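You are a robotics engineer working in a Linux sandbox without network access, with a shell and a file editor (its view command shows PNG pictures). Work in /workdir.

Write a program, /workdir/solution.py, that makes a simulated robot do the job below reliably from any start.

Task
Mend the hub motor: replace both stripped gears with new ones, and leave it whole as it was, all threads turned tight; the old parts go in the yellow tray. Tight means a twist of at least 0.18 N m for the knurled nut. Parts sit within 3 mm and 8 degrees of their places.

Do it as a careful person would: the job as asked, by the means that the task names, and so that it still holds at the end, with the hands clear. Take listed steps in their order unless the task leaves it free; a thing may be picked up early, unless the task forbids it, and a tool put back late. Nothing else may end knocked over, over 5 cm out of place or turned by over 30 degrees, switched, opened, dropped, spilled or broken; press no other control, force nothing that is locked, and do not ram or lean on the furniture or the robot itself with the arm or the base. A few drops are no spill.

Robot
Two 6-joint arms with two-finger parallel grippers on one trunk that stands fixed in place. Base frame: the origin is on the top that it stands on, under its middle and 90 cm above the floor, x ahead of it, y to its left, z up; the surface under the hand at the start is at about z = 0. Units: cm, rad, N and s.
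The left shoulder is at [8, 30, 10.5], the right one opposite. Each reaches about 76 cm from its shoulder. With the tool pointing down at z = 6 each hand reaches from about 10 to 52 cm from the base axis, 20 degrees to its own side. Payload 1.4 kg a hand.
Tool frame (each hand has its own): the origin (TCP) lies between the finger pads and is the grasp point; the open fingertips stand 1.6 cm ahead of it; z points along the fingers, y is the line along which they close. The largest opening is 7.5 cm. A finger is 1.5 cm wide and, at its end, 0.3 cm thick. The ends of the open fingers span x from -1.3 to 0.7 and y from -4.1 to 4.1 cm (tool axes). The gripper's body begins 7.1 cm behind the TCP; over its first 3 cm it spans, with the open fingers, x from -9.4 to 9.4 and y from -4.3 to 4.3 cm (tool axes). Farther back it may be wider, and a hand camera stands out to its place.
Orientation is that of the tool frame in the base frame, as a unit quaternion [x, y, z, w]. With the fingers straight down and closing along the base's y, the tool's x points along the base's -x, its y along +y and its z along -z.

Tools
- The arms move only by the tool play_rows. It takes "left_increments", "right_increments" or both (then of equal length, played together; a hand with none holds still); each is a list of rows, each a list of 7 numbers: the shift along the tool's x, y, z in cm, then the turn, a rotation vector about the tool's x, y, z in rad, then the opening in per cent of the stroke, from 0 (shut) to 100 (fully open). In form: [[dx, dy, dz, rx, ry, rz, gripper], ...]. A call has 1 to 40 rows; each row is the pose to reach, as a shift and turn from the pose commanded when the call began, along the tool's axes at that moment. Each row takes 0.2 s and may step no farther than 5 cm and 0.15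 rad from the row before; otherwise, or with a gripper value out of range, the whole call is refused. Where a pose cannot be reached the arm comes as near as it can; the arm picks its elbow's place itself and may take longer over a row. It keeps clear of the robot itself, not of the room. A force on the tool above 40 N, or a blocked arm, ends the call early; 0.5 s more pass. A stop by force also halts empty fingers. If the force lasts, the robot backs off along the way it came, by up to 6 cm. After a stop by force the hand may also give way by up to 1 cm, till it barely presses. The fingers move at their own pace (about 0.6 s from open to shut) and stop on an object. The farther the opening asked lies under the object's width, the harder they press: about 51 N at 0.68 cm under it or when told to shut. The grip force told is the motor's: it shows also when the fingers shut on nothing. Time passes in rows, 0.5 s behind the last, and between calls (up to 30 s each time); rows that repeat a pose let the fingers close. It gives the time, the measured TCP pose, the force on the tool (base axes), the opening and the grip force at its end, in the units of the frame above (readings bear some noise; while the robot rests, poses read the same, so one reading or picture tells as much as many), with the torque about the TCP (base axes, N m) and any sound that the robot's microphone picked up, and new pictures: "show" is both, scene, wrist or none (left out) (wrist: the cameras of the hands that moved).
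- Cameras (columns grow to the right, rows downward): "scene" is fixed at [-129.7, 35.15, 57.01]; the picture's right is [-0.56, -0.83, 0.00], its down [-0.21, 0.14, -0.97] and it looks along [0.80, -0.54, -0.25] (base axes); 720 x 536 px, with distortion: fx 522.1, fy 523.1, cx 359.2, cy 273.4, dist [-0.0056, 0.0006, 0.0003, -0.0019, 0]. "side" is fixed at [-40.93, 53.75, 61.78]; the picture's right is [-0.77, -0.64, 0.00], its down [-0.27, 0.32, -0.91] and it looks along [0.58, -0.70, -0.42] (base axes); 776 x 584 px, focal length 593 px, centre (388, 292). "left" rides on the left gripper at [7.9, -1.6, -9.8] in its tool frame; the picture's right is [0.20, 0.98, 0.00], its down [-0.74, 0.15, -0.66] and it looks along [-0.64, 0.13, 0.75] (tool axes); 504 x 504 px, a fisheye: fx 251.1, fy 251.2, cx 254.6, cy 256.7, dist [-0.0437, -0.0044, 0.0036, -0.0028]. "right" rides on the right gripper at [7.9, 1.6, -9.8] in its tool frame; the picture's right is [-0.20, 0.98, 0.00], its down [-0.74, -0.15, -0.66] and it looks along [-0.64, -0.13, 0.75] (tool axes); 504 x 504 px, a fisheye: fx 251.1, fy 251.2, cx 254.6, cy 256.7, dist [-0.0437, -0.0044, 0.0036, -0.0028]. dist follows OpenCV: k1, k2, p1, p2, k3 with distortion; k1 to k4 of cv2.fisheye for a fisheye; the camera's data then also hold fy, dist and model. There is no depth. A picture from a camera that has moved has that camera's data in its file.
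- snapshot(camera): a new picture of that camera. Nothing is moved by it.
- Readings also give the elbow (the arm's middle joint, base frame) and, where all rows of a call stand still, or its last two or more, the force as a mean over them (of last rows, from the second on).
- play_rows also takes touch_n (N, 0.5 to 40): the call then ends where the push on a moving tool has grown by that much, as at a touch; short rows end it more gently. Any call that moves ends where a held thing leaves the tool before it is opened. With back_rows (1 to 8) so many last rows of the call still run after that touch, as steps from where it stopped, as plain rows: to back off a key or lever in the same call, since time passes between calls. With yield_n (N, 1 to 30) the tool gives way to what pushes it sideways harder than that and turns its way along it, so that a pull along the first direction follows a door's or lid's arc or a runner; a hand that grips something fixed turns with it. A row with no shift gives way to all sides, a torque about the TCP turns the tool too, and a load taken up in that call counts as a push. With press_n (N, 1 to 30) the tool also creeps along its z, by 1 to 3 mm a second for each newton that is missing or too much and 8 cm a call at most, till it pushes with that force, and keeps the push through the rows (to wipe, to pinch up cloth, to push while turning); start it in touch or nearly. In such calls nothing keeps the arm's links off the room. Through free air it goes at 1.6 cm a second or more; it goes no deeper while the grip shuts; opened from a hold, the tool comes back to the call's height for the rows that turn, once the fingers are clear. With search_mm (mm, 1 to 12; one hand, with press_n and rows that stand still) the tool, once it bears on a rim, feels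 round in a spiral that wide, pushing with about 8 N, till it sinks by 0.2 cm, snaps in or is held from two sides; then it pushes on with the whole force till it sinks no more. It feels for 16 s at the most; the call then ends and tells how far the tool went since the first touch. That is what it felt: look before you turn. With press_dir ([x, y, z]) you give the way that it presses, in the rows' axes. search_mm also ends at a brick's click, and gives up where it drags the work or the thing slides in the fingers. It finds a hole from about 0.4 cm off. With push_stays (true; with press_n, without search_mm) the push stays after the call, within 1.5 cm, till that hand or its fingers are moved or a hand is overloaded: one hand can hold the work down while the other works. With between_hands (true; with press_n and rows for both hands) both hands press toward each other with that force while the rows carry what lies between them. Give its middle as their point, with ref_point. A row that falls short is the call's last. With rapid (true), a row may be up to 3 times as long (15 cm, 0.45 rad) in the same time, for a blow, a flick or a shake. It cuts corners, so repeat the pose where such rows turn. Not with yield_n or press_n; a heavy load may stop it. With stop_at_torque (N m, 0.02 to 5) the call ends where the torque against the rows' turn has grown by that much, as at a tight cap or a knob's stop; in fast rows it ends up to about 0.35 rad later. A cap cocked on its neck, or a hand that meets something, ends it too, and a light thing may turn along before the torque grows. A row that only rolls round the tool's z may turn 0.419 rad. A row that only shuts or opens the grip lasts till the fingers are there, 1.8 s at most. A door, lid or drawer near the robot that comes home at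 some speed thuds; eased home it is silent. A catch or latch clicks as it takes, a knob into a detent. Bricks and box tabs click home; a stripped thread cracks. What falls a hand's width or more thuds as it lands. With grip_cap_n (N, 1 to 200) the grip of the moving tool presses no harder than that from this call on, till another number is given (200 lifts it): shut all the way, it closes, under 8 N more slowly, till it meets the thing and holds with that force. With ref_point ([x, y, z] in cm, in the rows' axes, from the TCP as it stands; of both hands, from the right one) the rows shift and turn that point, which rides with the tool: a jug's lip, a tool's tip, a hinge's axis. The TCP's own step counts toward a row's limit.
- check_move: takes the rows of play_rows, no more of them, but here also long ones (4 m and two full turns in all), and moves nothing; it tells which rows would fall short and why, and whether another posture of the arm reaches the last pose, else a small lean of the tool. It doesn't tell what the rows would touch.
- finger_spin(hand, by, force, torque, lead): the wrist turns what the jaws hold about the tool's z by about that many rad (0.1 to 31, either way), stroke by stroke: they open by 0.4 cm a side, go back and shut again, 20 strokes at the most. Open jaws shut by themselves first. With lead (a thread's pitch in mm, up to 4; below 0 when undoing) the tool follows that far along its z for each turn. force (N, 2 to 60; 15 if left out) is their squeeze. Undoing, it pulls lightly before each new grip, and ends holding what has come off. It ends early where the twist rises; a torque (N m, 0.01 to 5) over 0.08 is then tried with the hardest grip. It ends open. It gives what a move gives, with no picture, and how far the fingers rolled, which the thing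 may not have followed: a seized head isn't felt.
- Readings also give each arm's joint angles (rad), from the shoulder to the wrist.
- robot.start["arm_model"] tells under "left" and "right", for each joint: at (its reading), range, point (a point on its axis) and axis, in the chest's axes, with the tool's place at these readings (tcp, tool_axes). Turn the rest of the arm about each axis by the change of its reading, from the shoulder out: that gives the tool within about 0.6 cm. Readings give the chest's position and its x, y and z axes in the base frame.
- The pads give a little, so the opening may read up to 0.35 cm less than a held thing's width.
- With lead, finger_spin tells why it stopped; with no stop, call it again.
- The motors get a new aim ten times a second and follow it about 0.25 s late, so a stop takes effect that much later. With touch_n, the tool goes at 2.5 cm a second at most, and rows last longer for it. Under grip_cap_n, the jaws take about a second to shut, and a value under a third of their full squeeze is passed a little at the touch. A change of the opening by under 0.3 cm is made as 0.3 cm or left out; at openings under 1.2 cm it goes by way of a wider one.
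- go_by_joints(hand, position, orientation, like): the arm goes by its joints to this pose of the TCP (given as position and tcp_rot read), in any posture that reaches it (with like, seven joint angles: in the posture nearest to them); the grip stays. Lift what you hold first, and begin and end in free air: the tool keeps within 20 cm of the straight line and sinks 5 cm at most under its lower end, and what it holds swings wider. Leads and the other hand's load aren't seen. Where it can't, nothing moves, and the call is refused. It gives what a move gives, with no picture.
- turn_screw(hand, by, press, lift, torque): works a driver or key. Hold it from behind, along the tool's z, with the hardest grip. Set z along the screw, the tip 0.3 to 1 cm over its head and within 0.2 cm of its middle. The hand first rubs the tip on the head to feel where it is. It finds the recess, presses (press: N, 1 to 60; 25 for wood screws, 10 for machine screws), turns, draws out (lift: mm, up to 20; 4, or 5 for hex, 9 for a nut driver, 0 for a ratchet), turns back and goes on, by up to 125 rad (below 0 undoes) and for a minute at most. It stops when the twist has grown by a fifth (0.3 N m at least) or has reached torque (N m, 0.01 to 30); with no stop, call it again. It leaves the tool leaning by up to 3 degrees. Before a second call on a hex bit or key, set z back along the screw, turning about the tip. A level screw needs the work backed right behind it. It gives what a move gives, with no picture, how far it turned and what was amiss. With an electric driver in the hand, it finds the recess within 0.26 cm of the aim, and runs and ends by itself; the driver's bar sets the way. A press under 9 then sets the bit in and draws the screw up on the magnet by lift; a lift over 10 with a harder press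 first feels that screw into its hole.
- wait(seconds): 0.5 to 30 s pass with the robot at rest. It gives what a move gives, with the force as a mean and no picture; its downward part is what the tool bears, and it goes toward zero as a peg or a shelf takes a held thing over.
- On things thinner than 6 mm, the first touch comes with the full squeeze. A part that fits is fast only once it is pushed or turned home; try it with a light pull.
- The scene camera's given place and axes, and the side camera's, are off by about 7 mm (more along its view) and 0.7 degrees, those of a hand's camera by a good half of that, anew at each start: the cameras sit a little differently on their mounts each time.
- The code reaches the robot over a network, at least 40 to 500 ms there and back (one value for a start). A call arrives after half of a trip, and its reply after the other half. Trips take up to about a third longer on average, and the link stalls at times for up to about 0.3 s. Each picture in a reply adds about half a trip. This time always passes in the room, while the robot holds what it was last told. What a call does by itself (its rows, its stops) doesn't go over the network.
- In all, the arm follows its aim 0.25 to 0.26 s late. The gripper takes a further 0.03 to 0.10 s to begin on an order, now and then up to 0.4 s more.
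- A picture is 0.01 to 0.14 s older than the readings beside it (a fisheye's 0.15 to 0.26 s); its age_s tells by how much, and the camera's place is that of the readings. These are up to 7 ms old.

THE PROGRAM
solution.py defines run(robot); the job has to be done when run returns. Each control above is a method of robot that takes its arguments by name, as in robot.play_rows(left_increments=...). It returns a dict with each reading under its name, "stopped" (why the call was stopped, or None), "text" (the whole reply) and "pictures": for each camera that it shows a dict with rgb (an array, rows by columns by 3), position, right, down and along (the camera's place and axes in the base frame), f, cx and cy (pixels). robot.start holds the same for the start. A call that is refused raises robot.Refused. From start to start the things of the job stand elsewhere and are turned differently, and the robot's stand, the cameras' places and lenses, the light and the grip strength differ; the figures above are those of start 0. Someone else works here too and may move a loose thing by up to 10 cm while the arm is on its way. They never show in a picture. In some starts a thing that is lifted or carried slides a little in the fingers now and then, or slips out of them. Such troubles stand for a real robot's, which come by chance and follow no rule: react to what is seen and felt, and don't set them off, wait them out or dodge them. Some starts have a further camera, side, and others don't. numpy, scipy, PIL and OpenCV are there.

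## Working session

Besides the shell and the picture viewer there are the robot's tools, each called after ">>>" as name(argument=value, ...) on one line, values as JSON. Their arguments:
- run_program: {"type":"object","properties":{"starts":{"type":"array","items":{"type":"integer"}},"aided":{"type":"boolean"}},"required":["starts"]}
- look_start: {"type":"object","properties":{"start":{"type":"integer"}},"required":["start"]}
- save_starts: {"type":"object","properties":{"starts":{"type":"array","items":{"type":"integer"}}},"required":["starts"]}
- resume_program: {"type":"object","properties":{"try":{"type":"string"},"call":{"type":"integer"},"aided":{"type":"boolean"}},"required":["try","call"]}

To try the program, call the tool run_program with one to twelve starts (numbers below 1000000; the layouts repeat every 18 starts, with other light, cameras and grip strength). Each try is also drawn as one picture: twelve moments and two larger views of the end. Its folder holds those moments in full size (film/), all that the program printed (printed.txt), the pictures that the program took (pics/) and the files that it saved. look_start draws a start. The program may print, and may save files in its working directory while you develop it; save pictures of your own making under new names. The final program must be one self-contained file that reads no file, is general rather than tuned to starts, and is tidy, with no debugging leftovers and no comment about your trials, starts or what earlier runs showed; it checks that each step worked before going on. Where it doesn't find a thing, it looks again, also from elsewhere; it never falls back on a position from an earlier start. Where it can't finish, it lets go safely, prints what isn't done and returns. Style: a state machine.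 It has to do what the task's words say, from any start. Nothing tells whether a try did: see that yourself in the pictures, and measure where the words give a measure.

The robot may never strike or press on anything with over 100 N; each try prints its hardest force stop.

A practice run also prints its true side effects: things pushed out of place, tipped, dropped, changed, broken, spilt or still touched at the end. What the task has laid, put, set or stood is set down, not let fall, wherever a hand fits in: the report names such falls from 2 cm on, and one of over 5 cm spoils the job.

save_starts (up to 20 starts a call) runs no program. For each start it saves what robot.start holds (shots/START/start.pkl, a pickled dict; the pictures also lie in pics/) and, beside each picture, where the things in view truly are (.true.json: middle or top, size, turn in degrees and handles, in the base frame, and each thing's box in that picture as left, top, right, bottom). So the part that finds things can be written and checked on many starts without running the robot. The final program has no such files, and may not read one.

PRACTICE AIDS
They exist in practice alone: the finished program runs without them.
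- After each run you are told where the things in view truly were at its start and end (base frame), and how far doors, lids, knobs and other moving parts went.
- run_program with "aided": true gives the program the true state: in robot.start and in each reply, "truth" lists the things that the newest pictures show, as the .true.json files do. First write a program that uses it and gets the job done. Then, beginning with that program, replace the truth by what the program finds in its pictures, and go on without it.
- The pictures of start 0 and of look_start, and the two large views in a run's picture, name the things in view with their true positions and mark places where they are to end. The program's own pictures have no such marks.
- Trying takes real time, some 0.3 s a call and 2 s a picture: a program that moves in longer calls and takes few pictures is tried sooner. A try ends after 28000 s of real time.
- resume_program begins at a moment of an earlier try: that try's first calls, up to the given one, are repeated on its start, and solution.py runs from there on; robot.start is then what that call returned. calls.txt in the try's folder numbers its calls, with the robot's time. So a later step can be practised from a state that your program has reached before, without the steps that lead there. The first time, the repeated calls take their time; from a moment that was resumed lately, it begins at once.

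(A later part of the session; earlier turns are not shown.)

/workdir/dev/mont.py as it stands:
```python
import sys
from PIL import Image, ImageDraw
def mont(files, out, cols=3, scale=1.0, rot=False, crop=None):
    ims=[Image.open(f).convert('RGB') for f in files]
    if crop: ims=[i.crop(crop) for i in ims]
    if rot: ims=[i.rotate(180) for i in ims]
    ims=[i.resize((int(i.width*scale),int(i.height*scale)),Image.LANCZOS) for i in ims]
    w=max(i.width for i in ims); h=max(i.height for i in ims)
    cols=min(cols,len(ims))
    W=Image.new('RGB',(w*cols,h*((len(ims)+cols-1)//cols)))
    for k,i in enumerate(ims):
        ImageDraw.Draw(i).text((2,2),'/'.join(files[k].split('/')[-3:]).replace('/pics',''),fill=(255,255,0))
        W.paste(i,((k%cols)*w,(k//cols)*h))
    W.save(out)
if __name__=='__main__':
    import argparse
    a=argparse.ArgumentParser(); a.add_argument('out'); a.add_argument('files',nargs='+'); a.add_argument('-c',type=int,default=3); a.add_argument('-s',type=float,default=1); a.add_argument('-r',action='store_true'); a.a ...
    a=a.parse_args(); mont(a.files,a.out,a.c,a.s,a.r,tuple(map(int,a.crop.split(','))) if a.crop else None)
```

>>> run_program(starts=[0,3])

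```text
start 0: the program ran to its end; ended at 100 s after 75 calls; force stops 0; side effects: none; picture: runs/003_start0/film.png
truly, at the start (base frame, cm): planet gear middle [23.5, 15.0, 2.2], turned -175.0 degrees; planet gear middle [38.1, 15.9, 2.2], turned 86.0 degrees; motor cover middle [31.8, 6.3, 8.6], turned -90.0 degrees; seal spacer middle [31.8, 6.3, 10.9], turned -90.0 degrees; knurled nut middle [31.8, 6.3, 11.9], turned -90.0 degrees; yellow tray top [36.2, -21.1, 1.6], turned -90.0 degrees; scrap tray middle [36.2, -21.1, 2.7], turned -90.0 degrees; crimp press sliding table middle [54.0, -36.0, 3.8], slid to 12.0 (shut 0.0, open 12.0); wheel hub bearing middle [32.0, -47.0, 4.1], slid to 0.0 (shut 0.0, open 0.7); wheel hub middle [32.0, -47.0, 1.9], turned 0.0 degrees; motor shell middle [31.8, 6.3, 7.3], turned -90.0 degrees; programmer speed limit dial middle [59.5, -12.2, 6.6], turned to 0.0 degrees (shut 0.0, open 120.0); crimp press ram middle [66.5, -36.0, 16.7], slid to -0.0 (shut 0.0, open 3.6); pack charger mode dial middle [58.8, 25.3, 7.4], turned to 0.0 degrees (shut 0.0, open 120.0); wheel hub bearing middle [26.0, -56.0, 4.1], slid to 0.0 (shut 0.0, open 0.7); wheel hub middle [26.0, -56.0, 1.9], turned 0.0 degrees
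truly, at the end (base frame, cm): planet gear middle [23.5, 15.0, 2.2], turned -175.0 degrees; planet gear middle [38.1, 15.9, 2.2], turned 86.0 degrees; motor cover middle [31.8, 6.3, 8.6], turned -90.0 degrees; seal spacer middle [31.8, 6.3, 10.9], turned -90.0 degrees; knurled nut middle [31.8, 6.3, 11.9], turned -90.0 degrees; yellow tray top [36.2, -21.1, 1.6], turned -90.0 degrees; scrap tray middle [36.2, -21.1, 2.7], turned -90.0 degrees; motor shell middle [31.8, 6.3, 7.3], turned -90.0 degrees; crimp press sliding table middle [54.0, -36.0, 3.8], slid to 12.0 (shut 0.0, open 12.0); wheel hub bearing middle [32.0, -47.0, 4.1], slid to 0.0 (shut 0.0, open 0.7); wheel hub middle [32.0, -47.0, 1.9], turned 0.0 degrees; motor repair board middle [31.4, -1.9, 1.4], turned -90.0 degrees; motor leaflet middle [48.2, 3.0, 14.9], turned -90.0 degrees; programmer speed limit dial middle [59.5, -12.2, 6.6], turned to 0.0 degrees (shut 0.0, open 120.0); crimp press ram middle [66.5, -36.0, 16.7], slid to -0.0 (shut 0.0, open 3.6); wheel hub bearing middle [26.0, -56.0, 4.1], slid to 0.0 (shut 0.0, open 0.7)
truly, parts that move: crimp press sliding table slides from 0 (shut) to 120 (open) mm: 120 at the start, 120 to 120 on the way, 120 at the end; wheel hub bearing slides from 0 (shut) to 7 (open) mm: 0 at the start, 0 to 0 on the way, 0 at the end; programmer speed limit dial turns from 0 (shut) to 120 (open) degrees: 0 at the start, 0 to 0 on the way, 0 at the end; crimp press ram slides from 0 (shut) to 36 (open) mm: -0 at the start, -0 to -0 on the way, -0 at the end; pack charger mode dial turns from 0 (shut) to 120 (open) degrees: 0 at the start, 0 to 0 on the way, 0 at the end
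2  0.01 -0.16] [-0.  -0.2 -0. ] dq [ 3 -4  9 -8  2  3] F [-0.3  1.5 -1.2] T [0.01, -0.02, 0.0] w 7.5 0.0  
move t 87.1 cmd [28.  20.  12.2] err [-0.02  0.01 -0.11] [-0.  -0.2 -0. ] dq [ 3 -4  7 -6  2  3] F [-1.   0.6  0. ] T [-0.03, -0.01, 0.01] w 7.5 0.0  
move t 88.0 cmd [28.   20.   12.15] err [-0.02  0.01 -0.05] [-0.  -0.2 -0. ] dq [ 3 -4  5 -4  2  3] F [ 0.1  1.  -0.8] T [-0.02, -0.02, 0.03] w 7.5 0.0  
move t 89.0 cmd [28.  20.  12.1] err [-0.01  0.01 -0.01] [-0.  -0.2 -0. ] dq [ 2 -4  3 -4  2  3] F [ 0.1 -0.3 -0.6] T [0.03, -0.03, 0.0] w 7.5 0.0  
move t 89.9 cmd [28.   20.   12.05] err [-0.01  0.01  0.04] [-0.  -0.2 -0. ] dq [ 2 -4  1 -2  2  3] F [0.4 1.1 0.9] T [0.0, 0.02, -0.03] w 7.5 0.0  
move t 90.8 cmd [28. 20. 12.] err [0.01 0.   0.07] [-0.1 -0.3 -0. ] dq [ 2 -4  1  0  2  3] F [ 0.9 -0.7  1.3] T [0.01, 0.02, 0.0] w 7.5 0.0  
move t 91.7 cmd [28.   20.   11.95] err [0.01 0.   0.12] [-0.  -0.2 -0. ] dq [ 2 -4 -1  2  2  3] F [-0.4 -1.   0.3] T [0.03, 0.05, -0.01] w 7.5 0.0  
move t 92.6 cmd [28.  20.  11.9] err [0.01 0.01 0.17] [-0.  -0.2 -0. ] dq [ 2 -4 -3  4  2  3] F [-0.3  0.2  0.8] T [-0.03, 0.01, 0.0] w 7.5 0.1  
move t 93.5 cmd [28.   20.   11.85] err [ 0.   -0.01  0.14] [-0.  -0.2 -0. ] dq [ 2 -5 -1  2  2  3] F [0.3 0.4 1.2] T [0.02, 0.04, -0.01] w 7.5 0.2  
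move t 94.5 cmd [28.  20.  11.9] err [ 0.   -0.01  0.09] [-0.  -0.2 -0. ] dq [ 2 -4  1  0  2  3] F [ 1.2 -0.7  1.1] T [0.02, -0.02, 0.02] w 7.5 0.0  
move t 95.4 cmd [28.   20.   11.95] err [-0.01 -0.01  0.04] [-0.  -0.2 -0. ] dq [ 2 -4  3 -2  2  3] F [-0.6  0.7 -0.5] T [-0.01, -0.02, 0.02] w 7.5 0.1  
move t 96.3 cmd [28. 20. 12.] err [-0.01 -0.01 -0.01] [-0.  -0.2 -0. ] dq [ 2 -4  5 -4  2  3] F [0.2 0.1 0.6] T [-0.01, 0.0, -0.01] w 7.5 0.1  
time_s: 100.0
left_position: [27.99, 19.99, 11.99]
left_tcp_rot: [0.212, 0.977, 0.0, 0.002]
left_force: [0.0, 0.3, 0.4]
left_mean force: [0.0, -0.05, 0.15]
left_ft_torque: [0.01, 0.0, 0.03]
left_width: 7.5
left_grasp_force: 0.1
left_joint angles: [0.428, 0.047, 0.0, 1.798, 1.293, 1.573, 0.002]
left_elbow: [9.0, 28.59, 36.91]
right_position: [39.83, -29.69, 12.17]
right_tcp_rot: [0.001, 1.0, 0.002, -0.01]
right_force: [-0.5, 0.2, 0.4]
right_mean force: [0.01, 0.01, 0.01]
right_ft_torque: [0.02, 0.04, 0.0]
right_width: 7.5
right_grasp_force: 0.1
right_joint angles: [0.007, 0.452, 0.0, 1.285, 1.424, 1.567, 0.009]
right_elbow: [19.5, -29.87, 34.29]
chest position: [-0.01, -0.01, 10.5]
chest axes: [[1.0, 0.0, 0.0], [0.0, 1.0, 0.0], [0.0, 0.0, 1.0]]

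start 3: the program ran to its end; ended at 90 s after 75 calls; force stops 0; side effects: none; picture: runs/003_start3/film.png
truly, at the start (base frame, cm): planet gear middle [21.1, 20.7, 2.2], turned -162.0 degrees; planet gear middle [29.2, 16.6, 2.2], turned 6.0 degrees; motor cover middle [31.8, 6.3, 8.6], turned -90.0 degrees; seal spacer middle [31.8, 6.3, 10.9], turned -90.0 degrees; knurled nut middle [31.8, 6.3, 11.9], turned -90.0 degrees; yellow tray top [36.2, -21.1, 1.6], turned -90.0 degrees; scrap tray middle [36.2, -21.1, 2.7], turned -90.0 degrees; crimp press sliding table middle [54.0, -36.0, 3.8], slid to 12.0 (shut 0.0, open 12.0); wheel hub bearing middle [32.0, -47.0, 4.1], slid to 0.0 (shut 0.0, open 0.7); wheel hub middle [32.0, -47.0, 1.9], turned 0.0 degrees; motor shell middle [31.8, 6.3, 7.3], turned -90.0 degrees; programmer speed limit dial middle [59.5, -12.2, 6.6], turned to 0.0 degrees (shut 0.0, open 120.0); crimp press ram middle [66.5, -36.0, 16.7], slid to -0.0 (shut 0.0, open 3.6); pack charger mode dial middle [58.8, 25.3, 7.4], turned to 0.0 degrees (shut 0.0, open 120.0); pack charger start button middle [57.7, 18.3, 6.2], slid to -0.0 (shut 0.0, open 0.3); wheel hub bearing middle [26.0, -56.0, 4.1], slid to 0.0 (shut 0.0, open 0.7)
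truly, at the end (base frame, cm): planet gear middle [21.1, 20.7, 2.2], turned -162.0 degrees; planet gear middle [29.2, 16.6, 2.2], turned 6.0 degrees; motor cover middle [31.8, 6.3, 8.6], turned -90.0 degrees; seal spacer middle [31.8, 6.3, 10.9], turned -90.0 degrees; knurled nut middle [31.8, 6.3, 11.9], turned -90.0 degrees; yellow tray top [36.2, -21.1, 1.6], turned -90.0 degrees; scrap tray middle [36.2, -21.1, 2.7], turned -90.0 degrees; motor shell middle [31.8, 6.3, 7.3], turned -90.0 degrees; crimp press sliding table middle [54.0, -36.0, 3.8], slid to 12.0 (shut 0.0, open 12.0); wheel hub bearing middle [32.0, -47.0, 4.1], slid to 0.0 (shut 0.0, open 0.7); wheel hub middle [32.0, -47.0, 1.9], turned 0.0 degrees; motor repair board middle [31.4, -1.9, 1.4], turned -90.0 degrees; motor leaflet middle [48.2, 3.0, 14.9], turned -90.0 degrees; programmer speed limit dial middle [59.5, -12.2, 6.6], turned to 0.0 degrees (shut 0.0, open 120.0); crimp press ram middle [66.5, -36.0, 16.7], slid to -0.0 (shut 0.0, open 3.6); pack charger start button middle [57.7, 18.3, 6.2], slid to -0.0 (shut 0.0, open 0.3)
truly, parts that move: crimp press sliding table slides from 0 (shut) to 120 (open) mm: 120 at the start, 120 to 120 on the way, 120 at the end; wheel hub bearing slides from 0 (shut) to 7 (open) mm: 0 at the start, 0 to 0 on the way, 0 at the end; programmer speed limit dial turns from 0 (shut) to 120 (open) degrees: 0 at the start, 0 to 0 on the way, 0 at the end; crimp press ram slides from 0 (shut) to 36 (open) mm: -0 at the start, -0 to -0 on the way, -0 at the end; pack charger mode dial turns from 0 (shut) to 120 (open) degrees: 0 at the start, 0 to 0 on the way, 0 at the end; pack charger start button slides from 0 (shut) to 3 (open) mm: -0 at the start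, -0 to -0 on the way, -0 at the end
3 -0.01] [-0.1  0.   0.1] dq [-2  0  1 -1 -2 -1] F [-1.1  1.3 -1.2] T [-0.01, -0.01, 0.03] w 7.5 0.1  
move t 78.0 cmd [28.  20.  12.2] err [0.01 0.04 0.04] [-0.1  0.   0.1] dq [-2  0 -1  1 -2 -1] F [ 0.3  0.5 -0.8] T [0.02, 0.0, -0.03] w 7.5 0.0  
move t 78.8 cmd [28.   20.   12.15] err [0.03 0.04 0.07] [-0.1 -0.1  0.1] dq [-2  0 -2  2 -2 -1] F [0.5 0.  0.5] T [0.0, 0.05, -0.01] w 7.5 0.0  
move t 79.7 cmd [28.  20.  12.1] err [0.02 0.04 0.12] [-0.1  0.   0.1] dq [-2  0 -4  4 -2 -1] F [ 0.8 -0.6  0.7] T [-0.02, 0.02, -0.01] w 7.5 0.1  
move t 80.5 cmd [28.   20.   12.05] err [0.02 0.04 0.17] [-0.1  0.   0.1] dq [-2  0 -6  6 -2 -1] F [0.9 0.2 1.2] T [-0.01, -0.02, -0.02] w 7.5 0.0  
move t 81.2 cmd [28. 20. 12.] err [-0.01  0.01  0.1 ] [-0.1  0.   0.1] dq [ 0  0 -3  4 -2  1] F [ 1.2 -0.3  1.1] T [0.03, -0.02, 0.02] w 7.5 0.1  
move t 82.1 cmd [28.   20.   11.95] err [-0.02  0.02  0.15] [-0.1  0.   0.1] dq [ 0  0 -5  6 -2  1] F [ 1.2 -0.6  0.4] T [0.0, -0.02, -0.01] w 7.5 0.1  
move t 82.9 cmd [28.  20.  11.9] err [-0.01  0.04  0.2 ] [-0.1  0.   0.1] dq [-2  0 -7  8 -2  1] F [ 0.2 -0.3  1. ] T [0.03, 0.04, -0.01] w 7.5 0.0  
move t 83.7 cmd [28.   20.   11.85] err [-0.1   0.02  0.13] [-0.1  0.1  0.1] dq [ 0  0 -4  7 -2  1] F [ 1.  -0.7  0.4] T [0.03, 0.03, -0.02] w 7.5 0.0  
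move t 84.5 cmd [28.  20.  11.9] err [-0.1   0.03  0.08] [-0.1  0.1  0.1] dq [ 0  0 -2  5 -2  1] F [ 1.2 -1.1  0.5] T [0.03, 0.02, -0.01] w 7.5 0.0  
move t 85.3 cmd [28.   20.   11.95] err [-0.1   0.06  0.04] [-0.1  0.1  0.1] dq [ 0  0  0  3 -2  1] F [ 0.4  0.3 -0.4] T [0.01, -0.01, -0.01] w 7.5 0.0  
move t 86.3 cmd [28. 20. 12.] err [-0.1   0.05 -0.01] [-0.1  0.1  0.1] dq [ 0  0  2  1 -2  1] F [1.7 0.5 0.5] T [0.03, 0.0, 0.02] w 7.5 0.0  
time_s: 89.9
left_position: [27.89, 20.05, 11.98]
left_tcp_rot: [0.211, 0.978, -0.001, -0.001]
left_force: [1.2, 0.2, -0.6]
left_mean force: [0.63, -0.07, 0.18]
left_ft_torque: [0.01, 0.02, 0.0]
left_width: 7.5
left_grasp_force: 0.0
left_joint angles: [0.426, 0.051, 0.0, 1.796, 1.299, 1.569, 0.0]
left_elbow: [8.99, 28.6, 36.91]
right_position: [39.74, -29.61, 12.17]
right_tcp_rot: [0.0, 1.0, 0.003, -0.011]
right_force: [-0.7, -0.1, 0.1]
right_mean force: [-0.02, 0.04, 0.07]
right_ft_torque: [-0.02, -0.02, 0.04]
right_width: 7.5
right_grasp_force: 0.1
right_joint angles: [0.007, 0.452, 0.0, 1.285, 1.428, 1.566, 0.009]
right_elbow: [19.48, -29.9, 34.2]
chest position: [0.0, -0.01, 10.48]
chest axes: [[1.0, 0.0, 0.0], [0.0, 1.0, 0.0], [0.0, 0.0, 1.0]]
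```

```bash
cd /workdir; head -75 runs/003_start0/printed.txt | cut -c1-170; head -26 runs/003_start3/printed.txt | cut -c1-170; python3 dev/mont.py pics/m.png $(ls runs/003_start0/pics/*_left.png | tail -24) -r -c 6 -s 0.66
```

```text
joints t 1.0 cmd [28. 24. 15.] err [ 0.17 -0.07  0.02] [-0.1  0.   0.3] dq [-2  6 -6  0 -4  3] F [ 4.1 -1.2  3.3] T [-0.03, 0.04, 0.03] w 7.5 0.1  
move t 2.6 cmd [28. 20. 17.] err [-0.09  0.11 -0.05] [-0.3 -0.   0. ] dq [-4 -8  9 -4 -4 -2] F [-0.3  2.1 -1.6] T [0.0, 0.0, 0.0] w 7.5 0.0  
move t 4.4 cmd [28.  14.  17.5] err [-0.16  0.04 -0.01] [-0.2 -0.   0.1] dq [ 2 -8  7 -3 -2  3] F [-0.9  1.9 -1.9] T [-0.05, -0.02, 0.0] w 7.5 0.1  
move t 6.2 cmd [31.8  6.3 17. ] err [-0.02  0.14  0.  ] [-0.2  0.1  0.3] dq [-4 -7 10 -5 -4  2] F [ 2.9 -2.4  0.3] T [-0.09, -0.01, 0.0] w 7.5 0.0  
move t 8.7 cmd [31.8  6.3 17. ] err [ 0.05 -0.03 -0.05] [ 0.2  0.  -0.5] dq [ 2  7 -7  5  3 -6] F [-0.2  0.  -1. ] T [-0.02, -0.02, -0.03] w 7.5 0.1  
move t 11.1 cmd [31.8  6.3 17. ] err [-0.02 -0.08 -0.08] [ 0.4  0.2 -0.5] dq [ 2  8 -5  5  2 -7] F [ 1.4 -2.7  0.8] T [-0.01, -0.01, -0.01] w 7.5 0.1  
move t 14.7 cmd [31.8  6.3 17. ] err [-0.01  0.06  0.06] [-0.   0.1  0.2] dq [ 0  0 -2  4 -2  3] F [-0.8  1.1 -1.4] T [-0.04, 0.01, 0.03] w 7.5 0.0  
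move t 17.1 cmd [31.8  6.3 17. ] err [ 0.07  0.01 -0.13] [-0.1  0.2  0.8] dq [-3  3  0 -2 -1 11] F [ 1.5 -1.4  0.8] T [-0.04, 0.03, 0.04] w 7.5 0.0  
move t 19.6 cmd [31.8  6.3 17. ] err [ 0.   -0.08  0.05] [ 0.2 -0.2 -0.5] dq [ 5  4 -7  4  3 -5] F [ 0.6 -0.7  0.5] T [0.01, 0.0, -0.03] w 7.5 0.2  
move t 21.6 cmd [31.8  6.3 22. ] err [-0.1   0.04 -0.3 ] [ 0.4  0.4 -0.5] dq [ 3  2  9  0  0 -8] F [ 0.8 -1.1  0.4] T [0.02, -0.01, -0.04] w 7.5 0.1  
move t 23.4 cmd [34.  2. 18.] err [-0.08  0.19  0.06] [-0.2 -0.2 -0. ] dq [ -2 -16  22 -11  -1  -3] F [-2.8  2.4 -2.7] T [-0.05, -0.03, -0.04] w 7.5 0.1  
move t 25.0 cmd [28.  2. 18.] err [ 0.13  0.09 -0.02] [ 0.3  0.  -0.3] dq [-3  5 -7  5  1 -7] F [ 2.6 -1.4  1.9] T [0.06, 0.01, -0.03] w 7.5 0.2  
move t 26.9 cmd [28. -4. 17.] err [-0.03  0.12  0.09] [-0.2 -0.1  0.1] dq [ -1 -10  13  -5  -1   1] F [-1.4  2.9 -1.6] T [-0.06, 0.03, -0.01] w 7.5 0.1  
move t 28.7 cmd [ 30. -10.  16.] err [-0.02  0.3   0.15] [0.5 0.4 0.5] dq [-3 -1 -7 17  2  6] F [-1.9  2.6 -0.8] T [0.05, 0.01, 0.06] w 7.5 0.1  
move t 30.5 cmd [28. -4. 18.] err [ 0.   -0.05 -0.44] [ 0.5  0.4 -0.5] dq [ 3 11  2 -2  1 -6] F [-0.2 -0.2 -1.2] T [-0.03, -0.04, -0.01] w 7.5 0.0  
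move t 32.7 cmd [24. 10. 18.] err [ 0.03 -0.2  -0.12] [-0.1 -0.   0.3] dq [ 3  4  0 -4 -1  8] F [ 0.9 -1.2  1.5] T [-0.01, -0.02, 0.02] w 7.5 0.1  
move t 34.8 cmd [23. 18. 12.] err [ 0.03 -0.09  0.  ] [0.  0.1 0.1] dq [ 2  4 -4  1 -2  2] F [ 0.7 -0.9  0.1] T [0.04, 0.04, 0.03] w 7.5 0.0  
move t 36.6 cmd [27. 20.  8.] err [ 0.   -0.1   0.09] [-0.1 -0.3  0.1] dq [ 5 -3 -1 -1  2  6] F [-1.  -1.   0.7] T [0.01, 0.02, 0.04] w 7.5 0.1  
move t 38.4 cmd [34. 20.  8.] err [-0.06 -0.09  0.01] [-0.  -0.4  0.1] dq [ 6 -6  7 -6  2  7] F [-2.4 -0.1 -1.4] T [-0.02, -0.03, 0.04] w 7.5 0.0  
move t 40.2 cmd [30. 22. 13.] err [ 0.03 -0.07 -0.02] [ 0.1 -0.   0.4] dq [ 4  4 -4  1  2 11] F [ 1.3  0.2 -1. ] T [-0.02, -0.02, 0.05] w 7.5 0.1  
move t 42.1 cmd [31. 14. 17.] err [-0.05  0.    0.01] [-0.2  0.1 -0.2] dq [ 0 -3  3  1 -5 -2] F [-1.4  1.2 -2.5] T [0.0, 0.0, -0.05] w 7.5 0.1  
move t 43.9 cmd [31. 14. 17.] err [-0.04  0.01  0.01] [-0.2  0.1 -0.2] dq [-2 -3  3  1 -5 -2] F [-0.3 -0.1  0.1] T [0.02, -0.01, 0.0] w 4.5 0.1  
move t 45.7 cmd [31. 14. 17.] err [-0.04  0.03  0.01] [-0.2  0.1 -0.2] dq [-2 -3  3  1 -5 -2] F [ 0.5 -0.2  0.1] T [0.0, -0.01, 0.01] w 2.3 0.1  
move t 47.5 cmd [31. 14. 17.] err [-0.06 -0.01  0.01] [-0.2  0.1 -0.2] dq [ 0 -3  3  1 -5 -2] F [ 0.6 -0.5 -0.3] T [0.02, -0.01, -0.03] w 0.0 39.3  
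move t 49.8 cmd [31. 14. 17.] err [-0.07 -0.02  0.01] [-0.1 -0.  -0.1] dq [ 2 -3  3  1  0  1] F [ 0.6 -0.3 -1.2] T [0.0, 0.03, -0.05] w 7.5 0.0  
move t 51.6 cmd [28. 20. 12.] err [-0.02 -0.15  0.04] [-0.  -0.2 -0. ] dq [ 7  0 -1  0  2  6] F [ 0.   0.4 -0.5] T [-0.04, 0.01, -0.02] w 7.5 0.0  
move t 52.6 cmd [28.05 20.   12.  ] err [-0.05 -0.11  0.04] [-0.  -0.2  0.1] dq [ 6 -2  1  0  2  6] F [-0.5 -1.1 -0.8] T [0.02, -0.01, 0.04] w 7.5 0.1  
move t 53.5 cmd [28.1 20.  12. ] err [-0.1  -0.11  0.04] [-0.  -0.2  0.1] dq [ 7 -4  3  0  2  7] F [-0.3 -0.6 -0.7] T [-0.01, -0.01, 0.0] w 7.5 0.0  
move t 54.5 cmd [28.15 20.   12.  ] err [-0.15 -0.08  0.05] [-0.  -0.2  0.1] dq [ 5 -5  5 -1  2  6] F [-0.2  0.   0.2] T [-0.01, 0.01, 0.01] w 7.5 0.1  
move t 55.4 cmd [28.2 20.  12. ] err [-0.19 -0.07  0.05] [-0.  -0.2  0.1] dq [ 6 -7  5 -1  2  6] F [-1.7 -1.4 -1.5] T [0.0, 0.01, 0.01] w 7.5 0.1  
move t 56.4 cmd [28.25 20.   12.  ] err [-0.23 -0.07  0.05] [-0.  -0.2  0.1] dq [ 7 -9  7 -1  2  7] F [-2.4 -0.1 -1.3] T [0.01, 0.02, 0.01] w 7.5 0.0  
move t 57.3 cmd [28.2 20.  12. ] err [-0.18 -0.07  0.05] [-0.  -0.2  0.1] dq [ 6 -7  5 -1  2  6] F [-1.7 -0.2 -1. ] T [0.01, 0.0, 0.03] w 7.5 0.0  
move t 58.3 cmd [28.15 20.   12.  ] err [-0.12 -0.04  0.06] [-0.  -0.2  0.1] dq [ 4 -5  4 -1  2  6] F [ 1.1 -0.5  0. ] T [-0.03, 0.02, 0.08] w 7.5 0.1  
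move t 59.2 cmd [28.1 20.  12. ] err [-0.07 -0.04  0.05] [-0.  -0.2  0.1] dq [ 4 -4  2  0  2  5] F [-0.2  0.7  0.2] T [-0.02, 0.04, 0.03] w 7.5 0.1  
move t 60.1 cmd [28.05 20.   12.  ] err [-0.01 -0.03  0.06] [-0.  -0.2  0.1] dq [ 3 -2  1 -2  2  3] F [ 0.2 -1.  -1.4] T [-0.05, -0.02, 0.05] w 7.5 0.2  
move t 61.0 cmd [28. 20. 12.] err [ 0.03 -0.06  0.04] [-0.  -0.2  0.1] dq [ 3  0 -1 -2  2  4] F [ 0.8 -0.5  0.8] T [0.01, 0.0, 0.02] w 7.5 0.0  
move t 61.9 cmd [27.95 20.   12.  ] err [ 0.08 -0.06  0.04] [-0.  -0.2  0.1] dq [ 2  1 -3 -2  2  3] F [ 0.7 -0.3  0.4] T [-0.01, 0.01, -0.02] w 7.5 0.1  
move t 62.8 cmd [27.9 20.  12. ] err [ 0.06 -0.02 -0.01] [-0.  -0.2  0.1] dq [ 2  1  0 -2  2  1] F [ 2.3 -0.7  1.6] T [0.03, 0.02, 0.03] w 7.5 0.1  
move t 63.8 cmd [27.85 20.   12.  ] err [ 0.09 -0.03 -0.01] [ 0.1 -0.1 -0. ] dq [ 1  3 -2 -2  2  1] F [ 0.9 -1.5  0.4] T [-0.01, 0.02, -0.02] w 7.5 0.1  
move t 64.7 cmd [27.9 20.  12. ] err [ 0.04 -0.03 -0.01] [ 0.1 -0.1 -0. ] dq [ 2  1  0 -2  2  2] F [ 1.4 -0.7  0.3] T [-0.03, -0.03, -0.01] w 7.5 0.0  
move t 65.7 cmd [27.95 20.   12.  ] err [-0.01 -0.04 -0.02] [ 0.1 -0.1 -0. ] dq [ 2 -1  1 -2  2  3] F [-0.6 -0.5 -1.2] T [0.02, -0.01, 0.03] w 7.5 0.1  
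move t 66.6 cmd [28. 20. 12.] err [-0.06 -0.03 -0.02] [ 0.1 -0.1 -0. ] dq [ 3 -2  3 -2  2  4] F [ 0.8 -0.1  0.4] T [0.0, 0.0, 0.02] w 7.5 0.1  
move t 67.5 cmd [28.   20.05 12.  ] err [-0.04 -0.04 -0.02] [ 0.1 -0.1  0.1] dq [ 4 -2  2 -2  2  4] F [-0.2 -0.9  0.5] T [0.0, -0.05, 0.0] w 7.5 0.0  
move t 68.5 cmd [28.  20.1 12. ] err [-0.01 -0.03 -0.02] [ 0.1 -0.1  0.1] dq [ 3 -3  1 -2  2  4] F [ 1.7 -0.9  1.7] T [0.02, 0.02, 0.03] w 7.5 0.1  
move t 69.4 cmd [28.   20.15 12.  ] err [-0.02 -0.08 -0.03] [ 0.1 -0.1  0.1] dq [ 5 -2  3 -2  2  5] F [ 1.3 -0.8  1.2] T [0.0, -0.01, 0.01] w 7.5 0.2  
move t 70.3 cmd [28.  20.2 12. ] err [-0.02 -0.09 -0.03] [ 0.1 -0.   0.1] dq [ 4 -1  2 -2  2  5] F [ 0.7 -0.9  1.8] T [0.03, 0.0, 0.01] w 7.5 0.1  
move t 71.3 cmd [28.   20.25 12.  ] err [-0.05 -0.02 -0.07] [0.1 0.1 0.1] dq [ 3  0  2 -2  2  4] F [-3.6  0.2 -2.1] T [0.03, 0.0, 0.05] w 7.5 0.0  
move t 72.2 cmd [28.  20.2 12. ] err [-0.04  0.02 -0.07] [0.1 0.1 0.1] dq [ 1 -1  3 -2  2  4] F [ 0.  -0.3 -0.4] T [0.01, 0.01, 0.03] w 7.5 0.1  
move t 73.2 cmd [28.   20.15 12.  ] err [-0.05  0.04 -0.07] [ 0.1  0.1 -0. ] dq [ 1 -2  4 -2  2  2] F [-0.5  0.  -0.5] T [0.01, -0.01, -0.07] w 7.5 0.1  
move t 74.1 cmd [28.  20.1 12. ] err [-0.05  0.09 -0.06] [ 0.1  0.1 -0. ] dq [-1 -3  4 -2  2  1] F [-0.6 -0.5 -1.6] T [-0.02, -0.04, 0.04] w 7.5 0.1  
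move t 75.0 cmd [28.   20.05 12.  ] err [-0.03  0.14 -0.08] [ 0.1 -0.  -0. ] dq [ 0 -4  5 -4  2 -1] F [ 0.4  0.1 -0.1] T [0.0, 0.01, 0.01] w 7.5 0.1  
move t 75.9 cmd [28. 20. 12.] err [-0.06  0.14 -0.08] [ 0.1 -0.  -0.2] dq [ 0 -4  6 -2  2 -2] F [-0.3  1.4  0. ] T [-0.03, 0.0, -0.06] w 7.5 0.0  
move t 76.9 cmd [28.   19.95 12.  ] err [-0.09  0.11 -0.05] [ 0.1 -0.  -0.2] dq [ 0 -5  7 -2  2 -3] F [-1.   0.6  0. ] T [0.0, 0.0, 0.01] w 7.5 0.2  
move t 77.8 cmd [28.  19.9 12. ] err [-0.06  0.04 -0.03] [ 0.1 -0.2 -0.2] dq [ 2 -6  7 -4  2 -1] F [ 2.9 -0.7  2. ] T [0.02, 0.06, -0.07] w 7.5 0.0  
move t 78.8 cmd [28.   19.85 12.  ] err [-0.07  0.1  -0.04] [ 0.1 -0.1 -0.2] dq [ 0 -7  8 -2  2 -2] F [-0.5  0.9 -1.1] T [0.0, 0.01, -0.02] w 7.5 0.0  
move t 79.7 cmd [28.  19.9 12. ] err [-0.07  0.05 -0.04] [ 0.1 -0.1 -0.2] dq [ 2 -6  7 -2  2 -1] F [-1.4  0.9 -0.8] T [0.02, -0.02, -0.03] w 7.5 0.0  
move t 80.6 cmd [28.   19.95 12.  ] err [-0.05  0.02 -0.04] [ 0.1 -0.1 -0.2] dq [ 1 -5  6 -2  2  1] F [ 0.1  0.3 -0.7] T [0.01, 0.02, 0.0] w 7.5 0.0  
move t 81.6 cmd [28. 20. 12.] err [-0.05 -0.01 -0.04] [-0.  -0.1 -0. ] dq [ 3 -4  5 -2  2  3] F [-0.3 -0.5  0.8] T [0.01, 0.02, -0.03] w 7.5 0.1  
move t 82.5 cmd [28.   20.   12.05] err [-0.08  0.01 -0.06] [-0.  -0.1 -0. ] dq [ 3 -4  7 -4  2  3] F [ 0.6  0.9 -0.3] T [-0.01, -0.02, 0.01] w 7.5 0.2  
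move t 83.4 cmd [28.  20.  12.1] err [-0.08  0.01 -0.11] [-0.  -0.1 -0. ] dq [ 3 -4  9 -6  2  3] F [ 0.7 -0.8  0. ] T [0.02, -0.04, 0.0] w 7.5 0.0  
move t 84.3 cmd [28.   20.   12.15] err [-0.03  0.01 -0.06] [-0.  -0.1 -0. ] dq [ 3 -4  5 -4  2  3] F [-1.1  1.3 -1.9] T [0.01, -0.01, -0.04] w 7.5 0.1  
move t 85.2 cmd [28.  20.  12.2] err [-0.03  0.01 -0.11] [-0.  -0.2 -0. ] dq [ 3 -4  7 -6  2  3] F [-1.6  0.8 -0.3] T [-0.01, 0.0, -0.01] w 7.5 0.0  
move t 86.2 cmd [28.   20.   12.25] err [-0.02  0.01 -0.16] [-0.  -0.2 -0. ] dq [ 3 -4  9 -8  2  3] F [-0.3  1.5 -1.2] T [0.01, -0.02, 0.0] w 7.5 0.0  
move t 87.1 cmd [28.  20.  12.2] err [-0.02  0.01 -0.11] [-0.  -0.2 -0. ] dq [ 3 -4  7 -6  2  3] F [-1.   0.6  0. ] T [-0.03, -0.01, 0.01] w 7.5 0.0  
move t 88.0 cmd [28.   20.   12.15] err [-0.02  0.01 -0.05] [-0.  -0.2 -0. ] dq [ 3 -4  5 -4  2  3] F [ 0.1  1.  -0.8] T [-0.02, -0.02, 0.03] w 7.5 0.0  
move t 89.0 cmd [28.  20.  12.1] err [-0.01  0.01 -0.01] [-0.  -0.2 -0. ] dq [ 2 -4  3 -4  2  3] F [ 0.1 -0.3 -0.6] T [0.03, -0.03, 0.0] w 7.5 0.0  
move t 89.9 cmd [28.   20.   12.05] err [-0.01  0.01  0.04] [-0.  -0.2 -0. ] dq [ 2 -4  1 -2  2  3] F [0.4 1.1 0.9] T [0.0, 0.02, -0.03] w 7.5 0.0  
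move t 90.8 cmd [28. 20. 12.] err [0.01 0.   0.07] [-0.1 -0.3 -0. ] dq [ 2 -4  1  0  2  3] F [ 0.9 -0.7  1.3] T [0.01, 0.02, 0.0] w 7.5 0.0  
move t 91.7 cmd [28.   20.   11.95] err [0.01 0.   0.12] [-0.  -0.2 -0. ] dq [ 2 -4 -1  2  2  3] F [-0.4 -1.   0.3] T [0.03, 0.05, -0.01] w 7.5 0.0  
move t 92.6 cmd [28.  20.  11.9] err [0.01 0.01 0.17] [-0.  -0.2 -0. ] dq [ 2 -4 -3  4  2  3] F [-0.3  0.2  0.8] T [-0.03, 0.01, 0.0] w 7.5 0.1  
move t 93.5 cmd [28.   20.   11.85] err [ 0.   -0.01  0.14] [-0.  -0.2 -0. ] dq [ 2 -5 -1  2  2  3] F [0.3 0.4 1.2] T [0.02, 0.04, -0.01] w 7.5 0.2  
move t 94.5 cmd [28.  20.  11.9] err [ 0.   -0.01  0.09] [-0.  -0.2 -0. ] dq [ 2 -4  1  0  2  3] F [ 1.2 -0.7  1.1] T [0.02, -0.02, 0.02] w 7.5 0.0  
move t 95.4 cmd [28.   20.   11.95] err [-0.01 -0.01  0.04] [-0.  -0.2 -0. ] dq [ 2 -4  3 -2  2  3] F [-0.6  0.7 -0.5] T [-0.01, -0.02, 0.02] w 7.5 0.1  
move t 96.3 cmd [28. 20. 12.] err [-0.01 -0.01 -0.01] [-0.  -0.2 -0. ] dq [ 2 -4  5 -4  2  3] F [0.2 0.1 0.6] T [-0.01, 0.0, -0.01] w 7.5 0.1  
time_s: 100.0
joints t 1.0 cmd [28. 24. 15.] err [ 0.25 -0.03 -0.04] [-0.2 -0.2  0.4] dq [-2  6 -3 -6 -2  6] F [ 3.4 -1.5  1.9] T [0.04, 0.02, -0.03] w 7.5 0.0  
move t 2.4 cmd [28. 20. 17.] err [-0.06  0.05 -0.03] [-0.2 -0.2  0.4] dq [-2 -6  7 -5 -2  4] F [-1.3  1.4 -1. ] T [-0.04, -0.01, 0.06] w 7.5 0.1  
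move t 4.0 cmd [28.  14.  17.5] err [-0.03  0.05 -0.03] [0.1 0.  0.1] dq [-1 -3  5 -2  0  0] F [-1.3  1.5 -2.8] T [-0.02, -0.02, 0.02] w 7.5 0.0  
move t 5.7 cmd [31.8  6.3 17. ] err [-0.07  0.1   0.07] [-0.2 -0.1  0.1] dq [-1 -7  8 -4 -2  0] F [-0.5  0.5 -1. ] T [-0.02, 0.0, -0.02] w 7.5 0.1  
move t 8.0 cmd [31.8  6.3 17. ] err [-0.08 -0.01 -0.08] [ 0.2  0.  -0.6] dq [ 4  2  1  0  2 -6] F [ 0.8 -0.6  0. ] T [0.0, 0.02, -0.02] w 7.5 0.0  
move t 10.2 cmd [31.8  6.3 17. ] err [ 0.06  0.02 -0.09] [ 0.3  0.1 -0.4] dq [-1  6 -4  2  2 -9] F [ 1.8 -1.2  0.9] T [-0.01, 0.04, 0.01] w 7.5 0.0  
move t 13.7 cmd [31.8  6.3 17. ] err [-0.03  0.04  0.08] [-0.1 -0.   0.6] dq [-1 -2  1 -1 -2  9] F [-0.9  1.1  0. ] T [0.01, 0.05, 0.04] w 7.5 0.1  
move t 16.0 cmd [31.8  6.3 17. ] err [ 0.1  -0.05 -0.18] [-0.   0.2  0.3] dq [-2  5  1 -5 -4  2] F [ 2.1 -2.2  1.6] T [0.01, 0.04, 0.02] w 7.5 0.1  
move t 18.2 cmd [31.8  6.3 17. ] err [-0.1   0.07  0.06] [ 0.2 -0.2 -0.5] dq [ 2 -3  4 -1  2 -5] F [-2.5  1.9 -1.7] T [-0.01, -0.05, -0.07] w 7.5 0.1  
move t 20.1 cmd [31.8  6.3 22. ] err [-0.14  0.03 -0.38] [ 0.8  0.6 -0.4] dq [ 5  8  5  5  4 -4] F [-0.8 -0.3 -1.6] T [0.03, 0.0, -0.01] w 7.5 0.1  
move t 21.7 cmd [34.  2. 18.] err [0.06 0.06 0.07] [-0.1 -0.2 -0.1] dq [-2 -4  4 -4  0 -3] F [-1.5  1.4 -1.5] T [-0.03, -0.03, -0.05] w 7.5 0.0  
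move t 23.2 cmd [28.  2. 18.] err [0.18 0.23 0.05] [ 0.2 -0.1 -0.1] dq [ -6   2  -4   6   3 -11] F [ 2.3 -2.   3. ] T [0.04, 0.03, 0.0] w 7.5 0.1  
move t 24.9 cmd [28. -4. 17.] err [0.09 0.2  0.25] [-0.2 -0.2  0.1] dq [-4 -8  3 -1  1 -2] F [-2.   3.  -2.1] T [-0.02, -0.01, -0.01] w 7.5 0.0  
move t 26.6 cmd [ 30. -10.  16.] err [0.06 0.17 0.05] [0.3 0.1 0.4] dq [-2  2 -6  9  3  5] F [-1.8  2.8 -1.6] T [0.02, 0.02, 0.05] w 7.5 0.0  
move t 28.2 cmd [28. -4. 18.] err [ 0.08 -0.1  -0.3 ] [ 0.3  0.  -0.7] dq [ 1 11 -4 -1  1 -9] F [-1.4  1.  -1.9] T [-0.04, -0.04, -0.07] w 7.5 0.1  
move t 30.3 cmd [24. 10. 18.] err [-0.03 -0.18 -0.04] [-0.1  0.2  0.2] dq [ 2  4 -2 -1 -4  8] F [ 0.4 -1.6 -0.4] T [0.02, 0.0, 0.04] w 7.5 0.1  
move t 32.1 cmd [23. 18. 12.] err [ 0.03 -0.12  0.1 ] [-0.2  0.1  0.1] dq [ 0  4 -5  3 -4  4] F [ 2.1 -2.6  2.7] T [0.03, 0.06, 0.02] w 7.5 0.1  
move t 33.8 cmd [27. 20.  8.] err [-0.01 -0.19  0.26] [-0.1 -0.1  0.2] dq [ 6 -3 -8  5 -2 10] F [-0.5 -0.6  0.2] T [0.08, 0.01, 0.0] w 7.5 0.2  
move t 35.5 cmd [34. 20.  8.] err [-0.12 -0.04  0.06] [-0.1 -0.3 -0.1] dq [ 2 -9  9 -6  0  3] F [-2.6  0.6 -0.6] T [-0.01, -0.04, 0.0] w 7.5 0.0  
move t 37.1 cmd [30. 22. 13.] err [ 0.18 -0.07 -0.05] [-0.1 -0.2  0.4] dq [-1  5 -2 -6  0  9] F [ 1.8 -0.4  0.3] T [0.01, -0.02, 0.01] w 7.5 0.2  
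move t 38.8 cmd [31. 14. 17.] err [-0.08 -0.06  0.07] [-0.2 -0.2 -0.2] dq [ 3 -6  4 -4 -2  0] F [-2.1  2.  -1.5] T [-0.03, -0.01, -0.06] w 7.5 0.1  
move t 40.5 cmd [31. 14. 17.] err [-0.07 -0.06  0.08] [-0.2  0.  -0. ] dq [ 2 -3 -1  2 -2  0] F [-0.2  1.1  0.4] T [0.01, 0.0, -0.01] w 4.5 0.1  
move t 42.1 cmd [31. 14. 17.] err [-0.05 -0.04  0.08] [-0.2  0.  -0. ] dq [ 2 -3 -1  2 -2  0] F [-0.2  0.3  0.2] T [-0.02, 0.02, -0.02] w 2.29 0.1  
move t 43.8 cmd [31. 14. 17.] err [-0.06 -0.04  0.09] [-0.2  0.  -0. ] dq [ 2 -3 -1  2 -2  0] F [0.1 0.2 0.9] T [-0.03, 0.0, 0.04] w 0.0 44.4  
move t 45.8 cmd [31. 14. 17.] err [-0.06 -0.04  0.09] [-0.2  0.  -0. ] dq [ 2 -3 -1  2 -2  0] F [-0.2 -0.3 -0.1] T [0.01, 0.01, 0.01] w 7.5 0.1  
move t 47.5 cmd [28. 20. 12.] err [-0.03 -0.15  0.01] [0.1 0.3 0.1] dq [ 5  7 -5  6 -2  6] F [ 0.9 -0.9  1.7] T [0.02, 0.02, 0.0] w 7.5 0.2  
```

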